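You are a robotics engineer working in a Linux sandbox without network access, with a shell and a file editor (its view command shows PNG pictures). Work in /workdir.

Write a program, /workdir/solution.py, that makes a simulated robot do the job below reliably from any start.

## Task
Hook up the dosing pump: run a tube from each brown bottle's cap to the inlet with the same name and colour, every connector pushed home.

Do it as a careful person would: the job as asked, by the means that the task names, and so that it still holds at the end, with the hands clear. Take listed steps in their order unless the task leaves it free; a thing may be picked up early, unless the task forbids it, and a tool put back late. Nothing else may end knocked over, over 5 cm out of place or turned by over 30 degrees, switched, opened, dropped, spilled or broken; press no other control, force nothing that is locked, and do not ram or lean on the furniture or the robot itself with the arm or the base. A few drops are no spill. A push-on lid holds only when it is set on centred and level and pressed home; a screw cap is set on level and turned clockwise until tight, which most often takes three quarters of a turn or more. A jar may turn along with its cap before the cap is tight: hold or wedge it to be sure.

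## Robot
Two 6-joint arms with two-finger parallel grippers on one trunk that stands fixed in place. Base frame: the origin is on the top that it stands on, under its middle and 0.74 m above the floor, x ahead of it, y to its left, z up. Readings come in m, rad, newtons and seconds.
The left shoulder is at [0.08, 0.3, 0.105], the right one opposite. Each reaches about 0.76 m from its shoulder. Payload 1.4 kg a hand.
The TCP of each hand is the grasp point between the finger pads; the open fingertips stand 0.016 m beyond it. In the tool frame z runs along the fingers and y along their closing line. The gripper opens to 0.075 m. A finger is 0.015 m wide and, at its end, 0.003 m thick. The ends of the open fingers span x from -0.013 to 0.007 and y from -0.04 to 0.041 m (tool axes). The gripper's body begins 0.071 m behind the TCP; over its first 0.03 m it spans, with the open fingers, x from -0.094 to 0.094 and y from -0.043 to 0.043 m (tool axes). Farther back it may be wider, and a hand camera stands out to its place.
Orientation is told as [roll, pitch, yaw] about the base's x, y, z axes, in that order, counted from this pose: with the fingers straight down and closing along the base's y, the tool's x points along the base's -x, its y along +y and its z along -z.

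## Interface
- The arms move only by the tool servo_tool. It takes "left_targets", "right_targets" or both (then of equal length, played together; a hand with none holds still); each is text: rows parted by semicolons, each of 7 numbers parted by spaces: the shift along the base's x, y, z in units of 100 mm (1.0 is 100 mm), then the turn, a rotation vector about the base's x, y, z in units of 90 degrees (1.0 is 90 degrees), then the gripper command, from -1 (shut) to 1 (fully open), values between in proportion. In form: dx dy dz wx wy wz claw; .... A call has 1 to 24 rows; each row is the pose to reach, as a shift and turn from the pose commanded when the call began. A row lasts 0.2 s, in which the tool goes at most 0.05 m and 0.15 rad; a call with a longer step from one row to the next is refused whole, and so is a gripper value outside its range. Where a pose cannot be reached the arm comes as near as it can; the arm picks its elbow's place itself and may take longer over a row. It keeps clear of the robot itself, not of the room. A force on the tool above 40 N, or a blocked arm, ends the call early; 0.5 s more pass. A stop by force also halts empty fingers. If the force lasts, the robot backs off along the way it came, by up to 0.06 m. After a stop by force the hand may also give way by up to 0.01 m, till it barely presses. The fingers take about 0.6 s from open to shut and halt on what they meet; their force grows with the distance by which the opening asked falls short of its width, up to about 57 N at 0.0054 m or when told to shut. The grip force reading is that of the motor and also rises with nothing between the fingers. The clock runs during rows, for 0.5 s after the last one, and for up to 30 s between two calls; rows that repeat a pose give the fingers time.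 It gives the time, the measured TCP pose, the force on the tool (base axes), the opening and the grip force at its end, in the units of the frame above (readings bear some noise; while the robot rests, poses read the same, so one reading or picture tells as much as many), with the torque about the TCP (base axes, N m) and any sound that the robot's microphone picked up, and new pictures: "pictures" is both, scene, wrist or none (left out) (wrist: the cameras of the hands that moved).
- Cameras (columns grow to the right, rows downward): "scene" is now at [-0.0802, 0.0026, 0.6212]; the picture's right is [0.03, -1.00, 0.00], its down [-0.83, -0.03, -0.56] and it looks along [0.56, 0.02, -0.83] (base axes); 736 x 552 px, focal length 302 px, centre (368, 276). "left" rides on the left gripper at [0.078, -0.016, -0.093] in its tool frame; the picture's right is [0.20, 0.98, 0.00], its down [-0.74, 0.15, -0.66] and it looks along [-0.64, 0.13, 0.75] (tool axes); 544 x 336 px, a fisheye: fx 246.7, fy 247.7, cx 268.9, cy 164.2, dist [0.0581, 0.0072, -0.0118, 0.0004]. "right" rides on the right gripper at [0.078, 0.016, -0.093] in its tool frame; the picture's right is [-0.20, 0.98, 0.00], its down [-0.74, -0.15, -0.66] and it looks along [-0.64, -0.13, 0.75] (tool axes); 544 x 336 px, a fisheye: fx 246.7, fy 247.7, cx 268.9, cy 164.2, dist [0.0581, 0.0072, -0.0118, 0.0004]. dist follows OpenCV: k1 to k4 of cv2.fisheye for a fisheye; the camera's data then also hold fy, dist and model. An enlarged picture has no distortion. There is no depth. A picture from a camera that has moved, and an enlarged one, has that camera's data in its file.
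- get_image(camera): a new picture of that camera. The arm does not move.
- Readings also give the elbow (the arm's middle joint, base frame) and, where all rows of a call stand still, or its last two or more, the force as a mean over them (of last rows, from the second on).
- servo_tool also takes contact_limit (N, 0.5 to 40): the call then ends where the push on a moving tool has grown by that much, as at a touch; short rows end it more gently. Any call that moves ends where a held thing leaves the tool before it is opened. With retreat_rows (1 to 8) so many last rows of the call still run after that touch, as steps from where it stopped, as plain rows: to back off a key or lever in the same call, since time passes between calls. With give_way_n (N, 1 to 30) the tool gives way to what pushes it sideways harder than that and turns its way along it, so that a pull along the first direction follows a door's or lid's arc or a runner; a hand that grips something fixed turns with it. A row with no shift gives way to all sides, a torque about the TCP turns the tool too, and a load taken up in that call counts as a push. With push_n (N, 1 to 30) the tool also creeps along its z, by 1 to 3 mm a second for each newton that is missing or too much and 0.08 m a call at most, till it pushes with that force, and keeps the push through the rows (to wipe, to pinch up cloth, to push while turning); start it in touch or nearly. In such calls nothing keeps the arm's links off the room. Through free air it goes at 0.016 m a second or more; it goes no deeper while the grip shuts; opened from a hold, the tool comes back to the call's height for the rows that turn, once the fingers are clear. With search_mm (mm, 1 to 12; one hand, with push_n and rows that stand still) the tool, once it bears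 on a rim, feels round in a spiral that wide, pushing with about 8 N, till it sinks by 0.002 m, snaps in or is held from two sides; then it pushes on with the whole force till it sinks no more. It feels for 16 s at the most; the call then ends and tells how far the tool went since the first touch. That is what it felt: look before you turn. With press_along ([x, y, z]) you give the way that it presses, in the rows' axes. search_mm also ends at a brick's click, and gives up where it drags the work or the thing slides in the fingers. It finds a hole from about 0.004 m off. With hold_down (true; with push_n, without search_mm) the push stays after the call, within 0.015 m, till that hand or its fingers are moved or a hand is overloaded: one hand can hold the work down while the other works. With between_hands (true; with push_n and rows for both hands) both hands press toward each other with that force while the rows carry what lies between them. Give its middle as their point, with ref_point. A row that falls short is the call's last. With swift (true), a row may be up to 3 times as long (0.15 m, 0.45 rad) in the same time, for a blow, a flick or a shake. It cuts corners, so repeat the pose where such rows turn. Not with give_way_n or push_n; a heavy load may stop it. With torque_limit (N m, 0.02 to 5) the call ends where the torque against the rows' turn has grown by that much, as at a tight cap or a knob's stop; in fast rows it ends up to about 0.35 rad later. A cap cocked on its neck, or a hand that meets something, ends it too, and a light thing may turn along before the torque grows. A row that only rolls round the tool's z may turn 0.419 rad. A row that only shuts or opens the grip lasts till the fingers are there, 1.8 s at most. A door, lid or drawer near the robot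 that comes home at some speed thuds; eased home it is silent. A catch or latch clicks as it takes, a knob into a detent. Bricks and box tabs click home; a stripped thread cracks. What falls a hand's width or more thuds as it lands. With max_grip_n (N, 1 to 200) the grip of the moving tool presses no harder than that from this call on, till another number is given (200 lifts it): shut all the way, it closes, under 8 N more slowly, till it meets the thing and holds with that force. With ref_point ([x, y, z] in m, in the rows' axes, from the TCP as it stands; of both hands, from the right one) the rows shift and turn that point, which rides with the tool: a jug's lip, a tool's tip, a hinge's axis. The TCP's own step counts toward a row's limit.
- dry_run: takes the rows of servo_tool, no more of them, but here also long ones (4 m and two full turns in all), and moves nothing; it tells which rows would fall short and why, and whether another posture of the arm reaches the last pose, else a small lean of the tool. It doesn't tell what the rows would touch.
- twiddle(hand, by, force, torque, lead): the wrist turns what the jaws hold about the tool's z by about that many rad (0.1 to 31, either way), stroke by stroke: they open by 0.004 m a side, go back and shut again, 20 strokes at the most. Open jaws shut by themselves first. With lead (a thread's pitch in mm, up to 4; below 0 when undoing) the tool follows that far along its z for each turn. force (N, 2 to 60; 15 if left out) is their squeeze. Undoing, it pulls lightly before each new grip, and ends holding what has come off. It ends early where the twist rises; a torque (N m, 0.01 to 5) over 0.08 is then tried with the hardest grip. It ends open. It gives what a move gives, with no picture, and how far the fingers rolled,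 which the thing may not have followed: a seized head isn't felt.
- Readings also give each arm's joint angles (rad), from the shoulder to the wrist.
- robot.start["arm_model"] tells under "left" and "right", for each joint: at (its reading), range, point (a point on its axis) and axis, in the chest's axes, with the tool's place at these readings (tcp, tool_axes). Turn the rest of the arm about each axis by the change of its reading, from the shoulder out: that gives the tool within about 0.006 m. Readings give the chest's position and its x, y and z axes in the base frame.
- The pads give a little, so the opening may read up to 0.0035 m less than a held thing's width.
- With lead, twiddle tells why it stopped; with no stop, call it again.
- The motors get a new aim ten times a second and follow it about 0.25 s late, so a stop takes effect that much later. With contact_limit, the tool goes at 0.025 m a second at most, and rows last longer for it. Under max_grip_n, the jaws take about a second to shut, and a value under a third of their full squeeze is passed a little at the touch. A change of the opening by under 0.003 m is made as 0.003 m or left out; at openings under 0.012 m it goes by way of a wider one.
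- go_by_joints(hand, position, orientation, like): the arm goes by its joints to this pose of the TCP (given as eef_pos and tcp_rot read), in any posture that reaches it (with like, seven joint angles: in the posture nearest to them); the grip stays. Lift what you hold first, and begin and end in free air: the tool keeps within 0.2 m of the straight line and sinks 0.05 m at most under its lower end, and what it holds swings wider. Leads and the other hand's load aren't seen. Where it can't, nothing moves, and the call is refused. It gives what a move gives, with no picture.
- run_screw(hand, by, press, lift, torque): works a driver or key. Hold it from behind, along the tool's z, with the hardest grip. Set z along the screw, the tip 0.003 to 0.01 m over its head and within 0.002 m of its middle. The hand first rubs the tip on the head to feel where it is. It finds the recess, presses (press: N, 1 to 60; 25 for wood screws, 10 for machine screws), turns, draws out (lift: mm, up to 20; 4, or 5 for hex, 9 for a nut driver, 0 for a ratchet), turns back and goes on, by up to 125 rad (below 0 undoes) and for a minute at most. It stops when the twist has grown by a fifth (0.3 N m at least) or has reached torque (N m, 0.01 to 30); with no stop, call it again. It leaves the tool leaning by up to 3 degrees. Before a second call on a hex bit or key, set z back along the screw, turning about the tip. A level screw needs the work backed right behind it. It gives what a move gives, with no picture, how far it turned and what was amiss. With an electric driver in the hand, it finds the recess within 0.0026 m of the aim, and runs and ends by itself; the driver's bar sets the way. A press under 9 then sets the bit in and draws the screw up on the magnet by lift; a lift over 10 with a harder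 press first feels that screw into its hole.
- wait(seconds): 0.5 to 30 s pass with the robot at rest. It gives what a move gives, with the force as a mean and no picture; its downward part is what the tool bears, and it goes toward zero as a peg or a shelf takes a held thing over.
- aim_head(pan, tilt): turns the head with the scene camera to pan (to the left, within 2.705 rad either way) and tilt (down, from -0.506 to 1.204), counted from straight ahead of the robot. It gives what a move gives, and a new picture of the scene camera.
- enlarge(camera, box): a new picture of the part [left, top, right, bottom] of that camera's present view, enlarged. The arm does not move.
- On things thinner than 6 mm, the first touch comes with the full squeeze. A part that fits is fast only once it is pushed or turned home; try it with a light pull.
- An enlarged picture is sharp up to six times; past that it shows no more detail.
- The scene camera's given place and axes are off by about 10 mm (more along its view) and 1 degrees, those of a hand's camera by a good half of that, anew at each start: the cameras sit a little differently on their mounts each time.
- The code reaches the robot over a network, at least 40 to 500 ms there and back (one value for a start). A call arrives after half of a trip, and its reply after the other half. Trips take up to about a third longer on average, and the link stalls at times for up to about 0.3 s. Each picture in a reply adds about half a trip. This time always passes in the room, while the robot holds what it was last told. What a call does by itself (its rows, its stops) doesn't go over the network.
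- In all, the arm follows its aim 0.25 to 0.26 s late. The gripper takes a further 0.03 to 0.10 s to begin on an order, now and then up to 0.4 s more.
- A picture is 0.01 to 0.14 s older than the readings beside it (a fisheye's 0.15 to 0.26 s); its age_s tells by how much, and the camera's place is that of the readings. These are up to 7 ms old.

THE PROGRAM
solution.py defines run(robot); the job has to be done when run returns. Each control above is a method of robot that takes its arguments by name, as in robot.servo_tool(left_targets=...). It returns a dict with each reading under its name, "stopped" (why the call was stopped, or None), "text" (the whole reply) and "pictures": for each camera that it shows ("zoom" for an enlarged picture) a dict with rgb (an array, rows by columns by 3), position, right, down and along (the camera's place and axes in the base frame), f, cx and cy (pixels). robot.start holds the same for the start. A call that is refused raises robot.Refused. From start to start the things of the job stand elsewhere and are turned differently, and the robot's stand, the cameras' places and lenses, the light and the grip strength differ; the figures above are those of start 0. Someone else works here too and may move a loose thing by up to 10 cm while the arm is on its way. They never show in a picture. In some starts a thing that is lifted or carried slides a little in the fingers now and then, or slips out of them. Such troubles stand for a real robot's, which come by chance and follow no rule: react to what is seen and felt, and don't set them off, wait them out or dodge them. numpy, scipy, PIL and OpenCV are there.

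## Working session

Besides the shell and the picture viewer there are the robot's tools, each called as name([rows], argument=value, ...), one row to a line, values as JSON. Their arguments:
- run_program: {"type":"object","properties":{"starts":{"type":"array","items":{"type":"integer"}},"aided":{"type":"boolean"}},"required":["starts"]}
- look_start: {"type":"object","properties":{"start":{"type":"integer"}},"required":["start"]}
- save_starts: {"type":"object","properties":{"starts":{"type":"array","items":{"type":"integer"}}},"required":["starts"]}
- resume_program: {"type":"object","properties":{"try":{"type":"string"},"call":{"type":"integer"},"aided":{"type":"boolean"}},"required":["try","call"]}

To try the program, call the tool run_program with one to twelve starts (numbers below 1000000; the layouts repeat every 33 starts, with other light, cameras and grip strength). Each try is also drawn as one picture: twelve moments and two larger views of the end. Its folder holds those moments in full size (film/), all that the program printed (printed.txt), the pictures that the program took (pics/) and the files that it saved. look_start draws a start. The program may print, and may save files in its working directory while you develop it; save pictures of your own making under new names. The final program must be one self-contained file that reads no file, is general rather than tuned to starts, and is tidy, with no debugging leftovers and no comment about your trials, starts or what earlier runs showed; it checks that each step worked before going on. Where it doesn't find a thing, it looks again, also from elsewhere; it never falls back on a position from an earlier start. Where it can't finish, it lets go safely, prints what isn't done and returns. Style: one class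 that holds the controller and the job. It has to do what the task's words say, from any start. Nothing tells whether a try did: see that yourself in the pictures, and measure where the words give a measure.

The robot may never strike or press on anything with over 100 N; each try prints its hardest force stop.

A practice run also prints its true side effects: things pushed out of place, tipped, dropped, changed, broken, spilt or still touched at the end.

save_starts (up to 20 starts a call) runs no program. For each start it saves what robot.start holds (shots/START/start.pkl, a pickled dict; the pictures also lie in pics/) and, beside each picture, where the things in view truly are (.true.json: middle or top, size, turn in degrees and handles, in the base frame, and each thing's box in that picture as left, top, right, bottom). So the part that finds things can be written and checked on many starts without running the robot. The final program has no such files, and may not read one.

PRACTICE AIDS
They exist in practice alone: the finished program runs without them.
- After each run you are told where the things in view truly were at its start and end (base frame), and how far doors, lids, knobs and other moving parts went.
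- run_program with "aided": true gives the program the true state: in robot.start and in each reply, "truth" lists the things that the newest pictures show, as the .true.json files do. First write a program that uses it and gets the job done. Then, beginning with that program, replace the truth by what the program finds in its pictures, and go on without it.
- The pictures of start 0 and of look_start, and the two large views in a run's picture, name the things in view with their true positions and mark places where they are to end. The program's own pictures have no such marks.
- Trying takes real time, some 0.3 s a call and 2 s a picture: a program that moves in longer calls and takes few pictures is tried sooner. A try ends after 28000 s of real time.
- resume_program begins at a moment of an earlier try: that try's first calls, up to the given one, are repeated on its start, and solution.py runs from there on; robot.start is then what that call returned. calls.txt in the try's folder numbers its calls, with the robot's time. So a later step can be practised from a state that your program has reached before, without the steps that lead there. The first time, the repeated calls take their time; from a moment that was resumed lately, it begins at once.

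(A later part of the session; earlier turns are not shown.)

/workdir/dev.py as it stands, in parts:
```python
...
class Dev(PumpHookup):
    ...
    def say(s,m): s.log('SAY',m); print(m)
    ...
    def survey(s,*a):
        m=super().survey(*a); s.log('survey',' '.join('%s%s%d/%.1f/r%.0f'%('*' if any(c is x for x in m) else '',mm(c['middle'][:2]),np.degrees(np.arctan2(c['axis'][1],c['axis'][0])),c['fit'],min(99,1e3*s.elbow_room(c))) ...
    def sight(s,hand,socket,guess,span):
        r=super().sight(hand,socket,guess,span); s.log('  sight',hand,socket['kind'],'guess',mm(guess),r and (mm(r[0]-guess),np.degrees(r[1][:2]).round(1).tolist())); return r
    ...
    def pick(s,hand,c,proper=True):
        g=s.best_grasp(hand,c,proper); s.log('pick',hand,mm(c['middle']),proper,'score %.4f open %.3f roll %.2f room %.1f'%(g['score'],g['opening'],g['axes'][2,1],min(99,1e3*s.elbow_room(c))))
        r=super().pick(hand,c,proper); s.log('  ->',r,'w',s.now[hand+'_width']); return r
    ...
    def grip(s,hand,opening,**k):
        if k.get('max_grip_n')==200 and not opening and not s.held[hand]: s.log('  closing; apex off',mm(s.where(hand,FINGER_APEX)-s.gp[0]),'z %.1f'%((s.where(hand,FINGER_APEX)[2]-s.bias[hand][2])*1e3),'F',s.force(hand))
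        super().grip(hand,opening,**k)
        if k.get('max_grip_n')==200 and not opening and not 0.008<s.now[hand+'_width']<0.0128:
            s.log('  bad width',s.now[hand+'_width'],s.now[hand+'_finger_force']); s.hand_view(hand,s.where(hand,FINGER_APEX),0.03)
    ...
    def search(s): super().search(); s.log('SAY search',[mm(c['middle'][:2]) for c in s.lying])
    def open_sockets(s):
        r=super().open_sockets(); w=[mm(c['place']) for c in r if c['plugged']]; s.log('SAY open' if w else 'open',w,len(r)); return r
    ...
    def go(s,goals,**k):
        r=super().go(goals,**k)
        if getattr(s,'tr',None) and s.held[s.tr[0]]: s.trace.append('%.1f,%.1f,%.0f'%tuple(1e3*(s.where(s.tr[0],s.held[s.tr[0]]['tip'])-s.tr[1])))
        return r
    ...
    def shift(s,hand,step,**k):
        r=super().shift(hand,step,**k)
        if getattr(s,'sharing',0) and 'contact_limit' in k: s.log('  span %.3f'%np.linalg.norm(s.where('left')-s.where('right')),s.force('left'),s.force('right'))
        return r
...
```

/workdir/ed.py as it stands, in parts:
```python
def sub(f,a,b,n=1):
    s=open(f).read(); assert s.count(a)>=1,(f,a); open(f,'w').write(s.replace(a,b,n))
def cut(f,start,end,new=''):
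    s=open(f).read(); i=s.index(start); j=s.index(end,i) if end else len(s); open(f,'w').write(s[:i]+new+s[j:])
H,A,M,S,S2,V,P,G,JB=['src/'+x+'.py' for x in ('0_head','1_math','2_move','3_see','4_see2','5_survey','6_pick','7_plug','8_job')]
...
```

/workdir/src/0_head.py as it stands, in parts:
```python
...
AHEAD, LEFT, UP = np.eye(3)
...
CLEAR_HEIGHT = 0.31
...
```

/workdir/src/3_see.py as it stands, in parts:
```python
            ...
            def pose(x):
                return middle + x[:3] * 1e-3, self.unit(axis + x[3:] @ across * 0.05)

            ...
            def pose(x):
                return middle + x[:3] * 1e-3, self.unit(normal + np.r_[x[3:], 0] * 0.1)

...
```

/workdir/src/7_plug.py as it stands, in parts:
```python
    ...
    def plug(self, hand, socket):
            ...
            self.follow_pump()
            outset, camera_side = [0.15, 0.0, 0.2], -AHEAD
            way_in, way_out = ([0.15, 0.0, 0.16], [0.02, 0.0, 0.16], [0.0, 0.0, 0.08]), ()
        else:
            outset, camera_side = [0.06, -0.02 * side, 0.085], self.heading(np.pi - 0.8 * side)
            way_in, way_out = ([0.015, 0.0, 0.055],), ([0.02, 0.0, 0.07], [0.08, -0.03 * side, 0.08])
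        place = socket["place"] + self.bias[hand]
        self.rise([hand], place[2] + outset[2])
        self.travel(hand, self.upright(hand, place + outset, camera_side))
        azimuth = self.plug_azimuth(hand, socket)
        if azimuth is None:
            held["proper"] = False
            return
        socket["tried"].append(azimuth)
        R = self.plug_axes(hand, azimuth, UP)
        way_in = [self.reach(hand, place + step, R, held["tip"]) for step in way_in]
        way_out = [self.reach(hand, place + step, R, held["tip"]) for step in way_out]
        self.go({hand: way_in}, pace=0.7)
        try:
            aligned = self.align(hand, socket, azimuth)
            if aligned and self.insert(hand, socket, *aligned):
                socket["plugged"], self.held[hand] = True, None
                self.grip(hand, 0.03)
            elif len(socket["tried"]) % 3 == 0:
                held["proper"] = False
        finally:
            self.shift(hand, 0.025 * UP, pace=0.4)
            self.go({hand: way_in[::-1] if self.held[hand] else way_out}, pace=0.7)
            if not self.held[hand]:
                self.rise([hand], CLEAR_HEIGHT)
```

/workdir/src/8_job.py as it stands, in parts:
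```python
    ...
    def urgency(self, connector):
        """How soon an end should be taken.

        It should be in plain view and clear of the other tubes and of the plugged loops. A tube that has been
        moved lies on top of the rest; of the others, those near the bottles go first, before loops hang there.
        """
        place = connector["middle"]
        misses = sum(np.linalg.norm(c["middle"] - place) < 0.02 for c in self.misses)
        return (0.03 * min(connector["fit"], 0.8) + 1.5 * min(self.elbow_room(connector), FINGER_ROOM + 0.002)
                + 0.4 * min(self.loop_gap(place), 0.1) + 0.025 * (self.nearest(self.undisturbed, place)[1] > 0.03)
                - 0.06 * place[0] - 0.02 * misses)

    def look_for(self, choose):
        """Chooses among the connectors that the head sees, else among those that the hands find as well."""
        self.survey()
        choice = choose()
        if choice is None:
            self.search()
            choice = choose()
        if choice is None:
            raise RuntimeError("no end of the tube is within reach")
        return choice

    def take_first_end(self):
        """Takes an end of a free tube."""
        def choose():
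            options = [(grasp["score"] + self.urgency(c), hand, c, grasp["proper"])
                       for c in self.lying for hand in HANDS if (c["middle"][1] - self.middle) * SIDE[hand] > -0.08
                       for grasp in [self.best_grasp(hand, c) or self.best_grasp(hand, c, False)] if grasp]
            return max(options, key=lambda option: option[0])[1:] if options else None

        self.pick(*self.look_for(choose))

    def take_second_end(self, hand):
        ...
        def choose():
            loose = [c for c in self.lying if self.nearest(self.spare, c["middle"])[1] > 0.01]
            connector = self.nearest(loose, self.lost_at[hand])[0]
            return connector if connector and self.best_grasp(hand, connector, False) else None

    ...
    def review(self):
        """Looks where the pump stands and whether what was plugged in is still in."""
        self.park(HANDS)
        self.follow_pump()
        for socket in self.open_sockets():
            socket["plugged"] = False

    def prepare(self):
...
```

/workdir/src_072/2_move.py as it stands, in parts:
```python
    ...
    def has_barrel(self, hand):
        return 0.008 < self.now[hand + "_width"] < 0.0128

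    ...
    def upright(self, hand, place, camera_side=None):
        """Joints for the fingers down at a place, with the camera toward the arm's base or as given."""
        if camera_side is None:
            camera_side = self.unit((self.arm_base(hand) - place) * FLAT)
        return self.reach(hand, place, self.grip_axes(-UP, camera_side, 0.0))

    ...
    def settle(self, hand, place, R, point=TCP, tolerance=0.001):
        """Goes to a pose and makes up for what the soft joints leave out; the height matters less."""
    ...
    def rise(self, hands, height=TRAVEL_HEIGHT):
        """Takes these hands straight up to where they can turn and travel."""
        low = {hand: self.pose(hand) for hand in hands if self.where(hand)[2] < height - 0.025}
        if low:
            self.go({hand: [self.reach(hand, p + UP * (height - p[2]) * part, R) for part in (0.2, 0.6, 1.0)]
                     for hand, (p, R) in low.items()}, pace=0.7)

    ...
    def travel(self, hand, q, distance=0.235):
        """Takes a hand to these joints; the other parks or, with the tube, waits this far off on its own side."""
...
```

```bash
cd /workdir && python3 - <<'E'
from ed import *
cut(JB,'    def look_for','    def take_first_end','''    def look_for(self, choose, least=1):
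        """Chooses among the connectors that the head sees; if it sees too few, the hands look for more."""
        self.survey()
        choice = choose() if len(self.lying) >= least else None
        if choice is None:
            self.search()
            choice = choose()
        if choice is None:
            raise RuntimeError("no end of the tube is within reach")
        return choice

''')
sub(JB,'''        """Takes an end of a free tube."""''','''        """Takes an end of a free tube, once an end of each is in sight."""''')
sub(JB,"        self.pick(*self.look_for(choose))\n",'''        self.pick(*self.look_for(choose, sum(not socket["plugged"] for socket in self.sockets) - 1))\n''')
sub(JB,"- 0.06 * place[0]","- 0.12 * place[0]")
sub(JB,'''        for socket in self.open_sockets():
            socket["plugged"] = False
''','''        out = [socket for socket in self.open_sockets() if socket["plugged"]]
        for socket in out:
            socket["plugged"] = False
        for socket in out:
            self.say("a connector has been pulled out; its tube is done again")
            if socket["mate"]["plugged"]:
                return self.unplug(socket["mate"])
''')
sub(JB,'''"""Looks where the pump stands and whether what was plugged in is still in."""''','''"""Looks where the pump stands and whether what was plugged in is still in."""''')
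sub(G,'''        self.travel(hand, self.upright(hand, place + outset, camera_side))
''','''        outset = self.upright(hand, place + outset, camera_side)
        self.travel(hand, outset)
''')
sub(G,'''                socket["plugged"], self.held[hand] = True, None
''','''                socket.update(plugged=True, way=(hand, held, [outset, *way_in], self.pose(hand)))
                self.held[hand] = None
''')
s=open(G).read()+'''
    def unplug(self, socket):
        """Draws a connector out by the way that it went in: a pull that frees one end of a tube loosens the other."""
        hand, held, way, (p, R) = socket["way"]
        socket["plugged"], self.opening[hand] = False, 0.03
        self.rise([hand], CLEAR_HEIGHT)
        self.travel(hand, way[0])
        self.go({hand: way[1:]}, pace=0.7)
        try:
            for height in (0.02, 0.001):
                self.settle(hand, p + height * UP, R)
            self.grip(hand, 0.0)
            if not self.has_barrel(hand):
                self.grip(hand, 0.03)
                raise RuntimeError("a loosened connector could not be taken hold of")
            self.held[hand] = dict(held, proper=False)
        finally:
            self.shift(hand, 0.025 * UP, pace=0.4)
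            self.go({hand: way[::-1]}, pace=0.7)
'''
open(G,'w').write(s)
E
tail -c 600 src/7_plug.py | cat -A | tail -4; head -3 src/8_job.py | cat -A | cut -c1-60; tail -32 dev.py
```

```text
            self.held[hand] = dict(held, proper=False)$
        finally:$
            self.shift(hand, 0.025 * UP, pace=0.4)$
            self.go({hand: way[::-1]}, pace=0.7)$
    # ------------------------------------------------------
$
    def urgency(self, connector):$
    def put_down(s,hand):
        if s.held[hand]: s.log('put_down',hand)
        super().put_down(hand)
    def share_a_tube(s):
        s.sharing=True; r=super().share_a_tube(); s.sharing=False; s.log('share',r); return r
    def shift(s,hand,step,**k):
        r=super().shift(hand,step,**k)
        if getattr(s,'sharing',0) and 'contact_limit' in k: s.log('  span %.3f'%np.linalg.norm(s.where('left')-s.where('right')),s.force('left'),s.force('right'))
        return r
    def find_edge(s,hand):
        super().find_edge(hand); s.log('edge',hand,round(s.edge[hand],4),'bias',mm(s.bias[hand]),'lens',mm(s.lens[hand]))
    def prepare(s):
        if STATE: return
        super().prepare(); s.log('pairs',[(mm(c['place']),mm(i['place']),round(np.degrees(c['hue']))) for c,i in s.pairs])
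    def step(s,*a):
        d={k:v for k,v in s.__dict__.items() if k not in('robot','now','out','truth')}
        small=lambda c:dict(c,rgb=np.broadcast_to(np.zeros(1,np.uint8),c['rgb'].shape).shape)
        d['mount']={h:small(c) for h,c in s.mount.items()}; d['head']=small(s.head)
        pickle.dump(d,open('state_%d.pkl'%s.n,'wb')); s.log('--- step',s.steps)
        if s.now['time']>2600: raise KeyboardInterrupt
        if STOP_AFTER is not None and s.steps>=STOP_AFTER: raise KeyboardInterrupt
        s.steps+=1; s.tr=None; s.sharing=False
        super().step(*a)
def run(robot):
    if STATE:
        s=Dev.__new__(Dev); s.__dict__.update(pickle.loads(base64.b64decode(STATE))); s.robot=robot; s.now=robot.start
        for c in list(s.mount.values())+[s.head]: c['rgb']=np.zeros(c['rgb'],np.uint8)
    else: s=Dev(robot)
    s.out=open('log.txt','w')
    try: s.run()
    except KeyboardInterrupt: print('stopped early')
    except Exception: s.log(traceback.format_exc()); print('CRASH')
```

```bash
cd /workdir; wc -l src/*.py; cat src/0_head.py src/1_math.py src/2_move.py
```

```text
  105 src/0_head.py
   75 src/1_math.py
  162 src/2_move.py
  268 src/3_see.py
   63 src/4_see2.py
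  200 src/5_survey.py
  190 src/6_pick.py
  266 src/7_plug.py
  139 src/8_job.py
 1468 total
"""Hooks up the dosing pump: one tube from each bottle's cap to the inlet of the same colour.

Each hand takes one end of a tube, swings the connector round in its fingers against the bench's edge
until the spigot points along the fingers, and pushes it into its socket until it snaps.
"""
import re
from itertools import combinations

import cv2
import numpy as np
from scipy import ndimage
from scipy.optimize import least_squares, linear_sum_assignment
from scipy.signal import fftconvolve
from scipy.spatial import ConvexHull
from scipy.spatial.transform import Rotation

HANDS = ("left", "right")
SIDE = {"left": 1, "right": -1}
OTHER = {"left": "right", "right": "left"}
AHEAD, LEFT, UP = np.eye(3)
FLAT = np.array([1.0, 1.0, 0.0])
TCP = np.zeros(3)
FINGERS_DOWN = np.diag([-1.0, 1.0, -1.0])

# The arm: base yaw, shoulder, elbow, wrist pitch, wrist swing, roll.
SHOULDER = (0.02, 0.105)
UPPER_ARM, FOREARM, FOREARM_BEND, WRIST = 0.2641, 0.2522, 0.2402, 0.074
TCP_OFFSET = np.array([0.044, 0.0, 0.1663])
JOINT_LOW = np.array([-2.583, -1.536, 0.55, -1.536, -1.536, -2.059])
JOINT_HIGH = np.array([2.583, 2.059, 3.054, 1.536, 1.536, 2.059])
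JOINT_MARGIN = 0.05
JOINT_STIFFNESS = np.array([78.0, 78.0, 75.0, 9.0, 9.0, 5.0])

# The hand in its tool frame; its shape as balls (x, y, z, radius), for a finger with y from its pad.
FULL_OPENING = 0.075
FINGER_APEX = np.array([-0.005, 0.0, 0.016])
FINGER_CORNER = np.array([0.007, 0.0, 0.016])
FINGER_BALLS = np.array([(-0.003, 0.0, 0.012, 0.004), (0.004, 0.003, 0.0, 0.004), (0.002, 0.005, -0.015, 0.006),
                         (0.0, 0.008, -0.032, 0.008), (-0.002, 0.013, -0.05, 0.011), (-0.016, 0.003, 0.0, 0.004),
                         (-0.03, 0.005, -0.016, 0.006), (-0.046, 0.008, -0.035, 0.008),
                         (-0.066, 0.011, -0.052, 0.01), (-0.084, 0.013, -0.06, 0.011)])
BODY_BALLS = np.array([(x, y, -0.076, 0.013) for x in (-0.082, -0.056, -0.03, -0.003) for y in (-0.031, 0.031)]
                      + [(-0.044, 0.0, z, 0.031) for z in (-0.1, -0.13, -0.16)] + [(-0.082, 0.0, -0.097, 0.014)])
CAMERA_BALLS = np.array([(0.086, 0.018, -0.103, 0.019)] + [(x, 0.14 * x + 0.006, -0.112, 0.009)
                                                           for x in (0.0, 0.02, 0.04, 0.06)])

# A connector as (place along its axis, radius): spigot, barrel with taper, sleeve.
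CONNECTOR = (((0.018, 0.00143), (0.017, 0.00193), (0.009, 0.00193)),
             ((0.009, 0.00594), (-0.008, 0.00594), (-0.011, 0.0032)),
             ((-0.011, 0.0032), (-0.018, 0.0028)))
SPIGOT_TIP, BARREL_RADIUS = 0.018, 0.006
TUBE_SPAN = 0.494
# Where the tube of a swung connector leaves the hand, and how far from there it reaches without a pull.
TUBE_EXIT, TUBE_LEASH = np.array([-0.095, 0.0, -0.065]), 0.3
# How far a plugged tube arches forward, less this share of the distance between its sockets.
LOOP_REACH, LOOP_SHORTENING = 0.19, 0.3
# Round a socket: the radii of its pale middle and its coloured field; its circles as (radius, depth, what is beyond).
SOCKET_PATTERN = {"cap": (0.0026, 0.005, 0.016), "inlet": (0.009, 0.0125, 0.017)}
SOCKET_CIRCLES = {"cap": ((0.0024, 0.0, "lighter"), (0.0031, 0.0, "coloured")),
                  "inlet": ((0.0024, 0.0, "lighter"), (0.0107, 0.0003, "coloured"))}
SOCKET_HEIGHT = {"cap": 0.104, "inlet": 0.078}
RACK_HALF_DEPTH = 0.043

# The angle between the fingers and the spigot when a connector is taken from the table.
PICK_ANGLE = np.radians(62)
# Below this height a hand that turns or travels could get its camera under a plugged tube.
TRAVEL_HEIGHT = 0.17
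# From this height on the fingers are clear of a tube that they have just plugged in.
CLEAR_HEIGHT = 0.31
# How far behind the barrel's middle the fingertips come down, and how far from its axis they take up room.
PICK_OFFSET, FINGER_ROOM = 0.003, 0.0135
# At the bench's edge: the tool's axes, how far inside the top is felt for, and the length of a step.
EDGE_AXES = Rotation.from_rotvec(-0.44 * LEFT).as_matrix() @ FINGERS_DOWN
EDGE_INSET, EDGE_STEP = 0.018, 0.005
# How far the spigot's tip is from where the connector turns in the fingers, and how far below the edge it goes.
SWING_RADIUS, SWING_DEPTH = 0.024, 0.0065
# Limits of the grip (N): in the loose one a connector can turn.
LOOSE_GRIP, FULL_GRIP = 1, 200


class PumpHookup:
    """The controller of both arms and the job that they do.

    A mishap that a later step can make good raises InterruptedError; RuntimeError ends the job.
    """

    def __init__(self, robot):
        self.robot = robot
        self.now = robot.start
        self.sounds = ""
        self.opening = dict.fromkeys(HANDS, FULL_OPENING)
        self.held = dict.fromkeys(HANDS)
        self.lens = {hand: np.zeros(3) for hand in HANDS}
        self.bias = {hand: np.zeros(3) for hand in HANDS}
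        self.mount = {hand: self.in_tool_frame(self.camera_of(robot.start["pictures"][hand]), *self.pose(hand))
                      for hand in HANDS}
        self.head = None
        self.sockets, self.pairs, self.obstacles = [], [], []
        self.lying, self.undisturbed, self.spare, self.misses = [], [], [], []
        self.tubes = np.zeros((0, 3))
        self.edge = {}
        self.lost_at = {hand: self.where(hand) for hand in HANDS}
        self.row = 0.0
        self.middle = 0.0

    # ---------------------------------------------------------------- geometry

    @staticmethod
    def unit(v):
        return np.asarray(v, float) / np.linalg.norm(v)

    @staticmethod
    def turn(vector):
        return Rotation.from_rotvec(vector).as_matrix()

    @staticmethod
    def turn_of(R):
        return Rotation.from_matrix(R).as_rotvec()

    @staticmethod
    def heading(angle):
        return np.array([np.cos(angle), np.sin(angle), 0.0])

    @staticmethod
    def grip_axes(axis, camera_side, angle):
        """Tool axes that hold a spigot along `axis`, at `angle` from the fingers."""
        z = np.cos(angle) * axis - np.sin(angle) * camera_side
        x = np.sin(angle) * axis + np.cos(angle) * camera_side
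        return np.c_[x, np.cross(z, x), z]

    @staticmethod
    def arm_base(hand):
        return np.array([0.06, 0.3 * SIDE[hand], 0.0])

    def joints_for(self, hand, p, R):
        """Closed-form inverse kinematics; where the pose is out of reach, the elbow comes out straight."""
        w = p - R @ TCP_OFFSET - self.arm_base(hand)
        yaw = np.arctan2(w[1], w[0])
        out, left = self.heading(yaw), self.heading(yaw + np.pi / 2)
        x, z = R[:, 0], R[:, 2]
        pitch = np.arctan2(-z[2], z @ out)
        under = -np.sin(pitch) * out - np.cos(pitch) * UP
        roll = np.arctan2(x @ np.cross(z, under), x @ under)
        a = w @ out - WRIST * np.cos(pitch) - SHOULDER[0]
        b = w[2] + WRIST * np.sin(pitch) - SHOULDER[1]
        d = np.clip(np.hypot(a, b), 0.02, UPPER_ARM + FOREARM - 1e-6)
        shoulder = np.arctan2(a, b) - np.arccos((UPPER_ARM**2 + d * d - FOREARM**2) / (2 * UPPER_ARM * d))
        elbow = np.pi + FOREARM_BEND - np.arccos((UPPER_ARM**2 + FOREARM**2 - d * d) / (2 * UPPER_ARM * FOREARM))
        wrist = (pitch - shoulder - elbow + 1.5 * np.pi) % (2 * np.pi) - np.pi
        return np.array([yaw, shoulder, elbow, wrist, np.arcsin(np.clip(z @ left, -1, 1)), roll])

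    def chain(self, hand, q):
        """The TCP's pose and each joint's place and axis."""
        out, left = self.heading(q[0]), self.heading(q[0] + np.pi / 2)
        pitches = np.cumsum([q[1] - np.pi / 2, q[2] - FOREARM_BEND, q[3] + FOREARM_BEND, np.pi / 2])
        upper, fore, link, under = (np.cos(a) * out - np.sin(a) * UP for a in pitches)
        base = self.arm_base(hand)
        shoulder = base + SHOULDER[0] * out + SHOULDER[1] * UP
        elbow = shoulder + UPPER_ARM * upper
        pitch_joint = elbow + FOREARM * fore
        wrist = pitch_joint + WRIST * link
        z = np.cos(q[4]) * link + np.sin(q[4]) * left
        x = np.cos(q[5]) * under + np.sin(q[5]) * np.cross(z, under)
        R = np.c_[x, np.cross(z, x), z]
        places = np.array([base, shoulder, elbow, pitch_joint, wrist, wrist])
        return wrist + R @ TCP_OFFSET, R, places, np.array([UP, left, left, left, -under, z])

    def jacobian(self, hand, q, point):
        """Motion of a point that is given in the tool frame, per joint."""
        p, R, places, axes = self.chain(hand, q)
        return np.vstack([np.cross(axes, p + R @ point - places).T, axes.T])

    def yielding(self, hand, q, point, force):
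        """How far the soft joints must be led for that point to press with this force."""
        return self.jacobian(hand, q, point)[:3].T @ force / JOINT_STIFFNESS

    @staticmethod
    def joint_room(q):
        return min((q - JOINT_LOW).min(), (JOINT_HIGH - q).min())

    # ---------------------------------------------------------------- moving

    def call(self, control, **arguments):
        reply = getattr(self.robot, control)(**arguments)
        if "left_eef_pos" in reply:
            self.now = reply
        self.sounds += " ".join(line for line in reply["text"].splitlines() if line.startswith("heard"))
        return reply

    def pose(self, hand):
        R = Rotation.from_euler("xyz", self.now[hand + "_tcp_rot"]).as_matrix() @ FINGERS_DOWN
        return np.array(self.now[hand + "_eef_pos"]), R

    def where(self, hand, point=TCP):
        p, R = self.pose(hand)
        return p + R @ point

    def joints(self, hand):
        return self.joints_for(hand, *self.pose(hand))

    def force(self, hand):
        return np.array(self.now[hand + "_wrist_force"])

    def rows(self, hand, track):
        """The poses of a track as rows, counted from its first pose."""
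        p0, R0 = track[0]
        claw = 2 * self.opening[hand] / FULL_OPENING - 1
        rows = (np.r_[(p - p0) * 10, self.turn_of(R @ R0.T) / (np.pi / 2), claw] for p, R in track[1:])
        return ";".join(" ".join(f"{x:.5f}" for x in row) for row in rows)

    def play(self, paths, pace=1.0, rest=0, **options):
        """Runs through joint waypoints; each path begins where its arm's command stands. Tells why it stopped."""
        self.check_holds(paths, "")
        tracks = {hand: [self.chain(hand, path[0])[:2]] for hand, path in paths.items()}
        for leg in range(max(map(len, paths.values())) - 1):
            ends = {hand: (path[min(leg, len(path) - 1)], path[min(leg + 1, len(path) - 1)])
                    for hand, path in paths.items()}
            count = 1
            for hand, (a, b) in ends.items():
                for q in np.linspace(a, b, 5):
                    speed = self.jacobian(hand, q, TCP) @ (b - a) / pace
                    count = max(count, np.linalg.norm(speed[:3]) / 0.04, np.linalg.norm(speed[3:]) / 0.12)
            for hand, (a, b) in ends.items():
                tracks[hand] += [self.chain(hand, q)[:2] for q in np.linspace(a, b, int(np.ceil(count)) + 1)[1:]]
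        for track in tracks.values():
            track += track[-1:] * rest
        for first in range(0, min(map(len, tracks.values())) - 1, 24):
            rows = {hand + "_targets": self.rows(hand, track[first:first + 25]) for hand, track in tracks.items()}
            stopped = self.call("servo_tool", **rows, **options)["stopped"]
            self.check_holds(paths, stopped or "")
            if stopped:
                return stopped
        return None

    def has_barrel(self, hand):
        return 0.008 < self.now[hand + "_width"] < 0.0128

    def check_holds(self, hands, stopped):
        """Opens a hand whose connector is gone, so that it does not drag the tube along."""
        for hand in hands:
            if self.held[hand] and (f"{hand} hand): the held thing left" in stopped or not self.has_barrel(hand)):
                self.held[hand], self.lost_at[hand] = None, self.where(hand)
                self.grip(hand, 0.03, max_grip_n=FULL_GRIP)
                raise InterruptedError(f"the {hand} hand has lost its connector")

    def go(self, goals, **options):
        """Takes each hand from where it is through its joint waypoints; tells of a touch that was asked for."""
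        stopped = self.play({hand: [self.joints(hand), *path] for hand, path in goals.items()}, **options)
        if stopped and "contact_limit" not in options:
            raise InterruptedError(stopped)
        return bool(stopped)

    def reach(self, hand, place, R, point=TCP):
        """Joints that bring a point of the tool to a place, with the hand leaning outward as far as it must."""
        across = self.unit(np.cross(place - self.arm_base(hand), UP))
        for lean in np.arange(0, 1.9, 0.02):
            leaned = self.turn(lean * across) @ R
            q = self.joints_for(hand, place - leaned @ point, leaned)
            if q[3] < JOINT_HIGH[3] - JOINT_MARGIN and q[2] > JOINT_LOW[2] + JOINT_MARGIN:
                return np.clip(q, JOINT_LOW + JOINT_MARGIN, JOINT_HIGH - JOINT_MARGIN)
        raise InterruptedError(f"the {hand} hand cannot reach {place.round(2)}")

    def upright(self, hand, place, camera_side=None):
        """Joints for the fingers down at a place, with the camera toward the arm's base or as given."""
        if camera_side is None:
            camera_side = self.unit((self.arm_base(hand) - place) * FLAT)
        return self.reach(hand, place, self.grip_axes(-UP, camera_side, 0.0))

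    def shift(self, hand, step, **options):
        p, R = self.pose(hand)
        return self.go({hand: [self.reach(hand, p + step * part, R) for part in (0.5, 1.0)]}, **options)

    def settle(self, hand, place, R, point=TCP, tolerance=0.001):
        """Goes to a pose and makes up for what the soft joints leave out; the height matters less."""
        for _ in range(8):
            self.go({hand: [self.reach(hand, place, R, point)]}, pace=0.5, rest=1)
            if np.linalg.norm(self.force(hand)) > 8:
                raise InterruptedError(f"something is in the {hand} hand's way")
            if np.linalg.norm((self.where(hand, point) - place) * [1, 1, 0.3]) < tolerance:
                break

    def bear_down(self, hand, place, R, point):
        """Lowers a point of the tool toward a place till it bears lightly on something; tells whether it does."""
        for _ in range(10):
            self.go({hand: [self.reach(hand, place, R, point)]}, pace=0.08, contact_limit=3)
            height = self.where(hand, point)[2]
            self.shift(hand, -0.006 * UP, pace=0.5, rest=1)
            if height - self.where(hand, point)[2] < 0.001 or self.force(hand)[2] > 5.5:
                return True
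            if self.where(hand, point)[2] < place[2] + 0.002:
                break
        return False

    def grip(self, hand, opening, **options):
        self.opening[hand] = opening
        self.go({hand: []}, rest=3, **options)

    def rise(self, hands, height=TRAVEL_HEIGHT):
        """Takes these hands straight up to where they can turn and travel."""
        low = {hand: self.pose(hand) for hand in hands if self.where(hand)[2] < height - 0.025}
        if low:
            self.go({hand: [self.reach(hand, p + UP * (height - p[2]) * part, R) for part in (0.2, 0.6, 1.0)]
                     for hand, (p, R) in low.items()}, pace=0.7)

    def park(self, hands):
        """Swings these hands out to the sides, clear of the work and of the head's view."""
        self.rise(hands)
        goals = {hand: [np.array([0.9 * SIDE[hand], -0.1, 1.5, 1.0, 0.0, 0.0])] for hand in hands}
        if any(np.abs(goals[hand][0] - self.joints(hand)).max() > 0.1 for hand in hands):
            self.go(goals)

    def travel(self, hand, q, distance=0.235):
        """Takes a hand to these joints; the other parks or, with the tube, waits this far off on its own side."""
        other, goals = OTHER[hand], {hand: [q]}
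        self.rise(HANDS)
        if self.held[other]:
            y = self.chain(hand, q)[0][1] + distance * SIDE[other]
            goals[other] = [self.upright(other, np.array([self.row + 0.19, y, TRAVEL_HEIGHT - 0.01]),
                                         self.heading(1.6 * SIDE[other]))]
        else:
            self.park([other])
        self.go(goals, pace=0.7)

    def clearance(self, hand, p, R, opening):
        """The least distance between the hand and what stands on the bench."""
        finger = FINGER_BALLS + [0, opening / 2, 0, 0]
        balls = np.vstack([finger, finger * [1, -1, 1, 1], BODY_BALLS, CAMERA_BALLS * [1, -SIDE[hand], 1, 1]])
        return (self.distance_to_obstacles(p + balls[:, :3] @ R.T) - balls[:, 3]).min()

    def distance_to_obstacles(self, points):
        distances = []
        for middle, along, half, radius, top in self.obstacles:
            local = np.abs((points - middle) @ np.c_[along, np.cross(UP, along)]) - half
            aside = np.linalg.norm(np.maximum(local, 0), axis=1) + np.minimum(local.max(1), 0) - radius
            gaps = np.c_[aside, points[:, 2] - top]
            distances.append(np.linalg.norm(np.maximum(gaps, 0), axis=1) + np.minimum(gaps.max(1), 0))
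        return np.min(distances, 0)

    @staticmethod
    def say(message):
        print(message)
```

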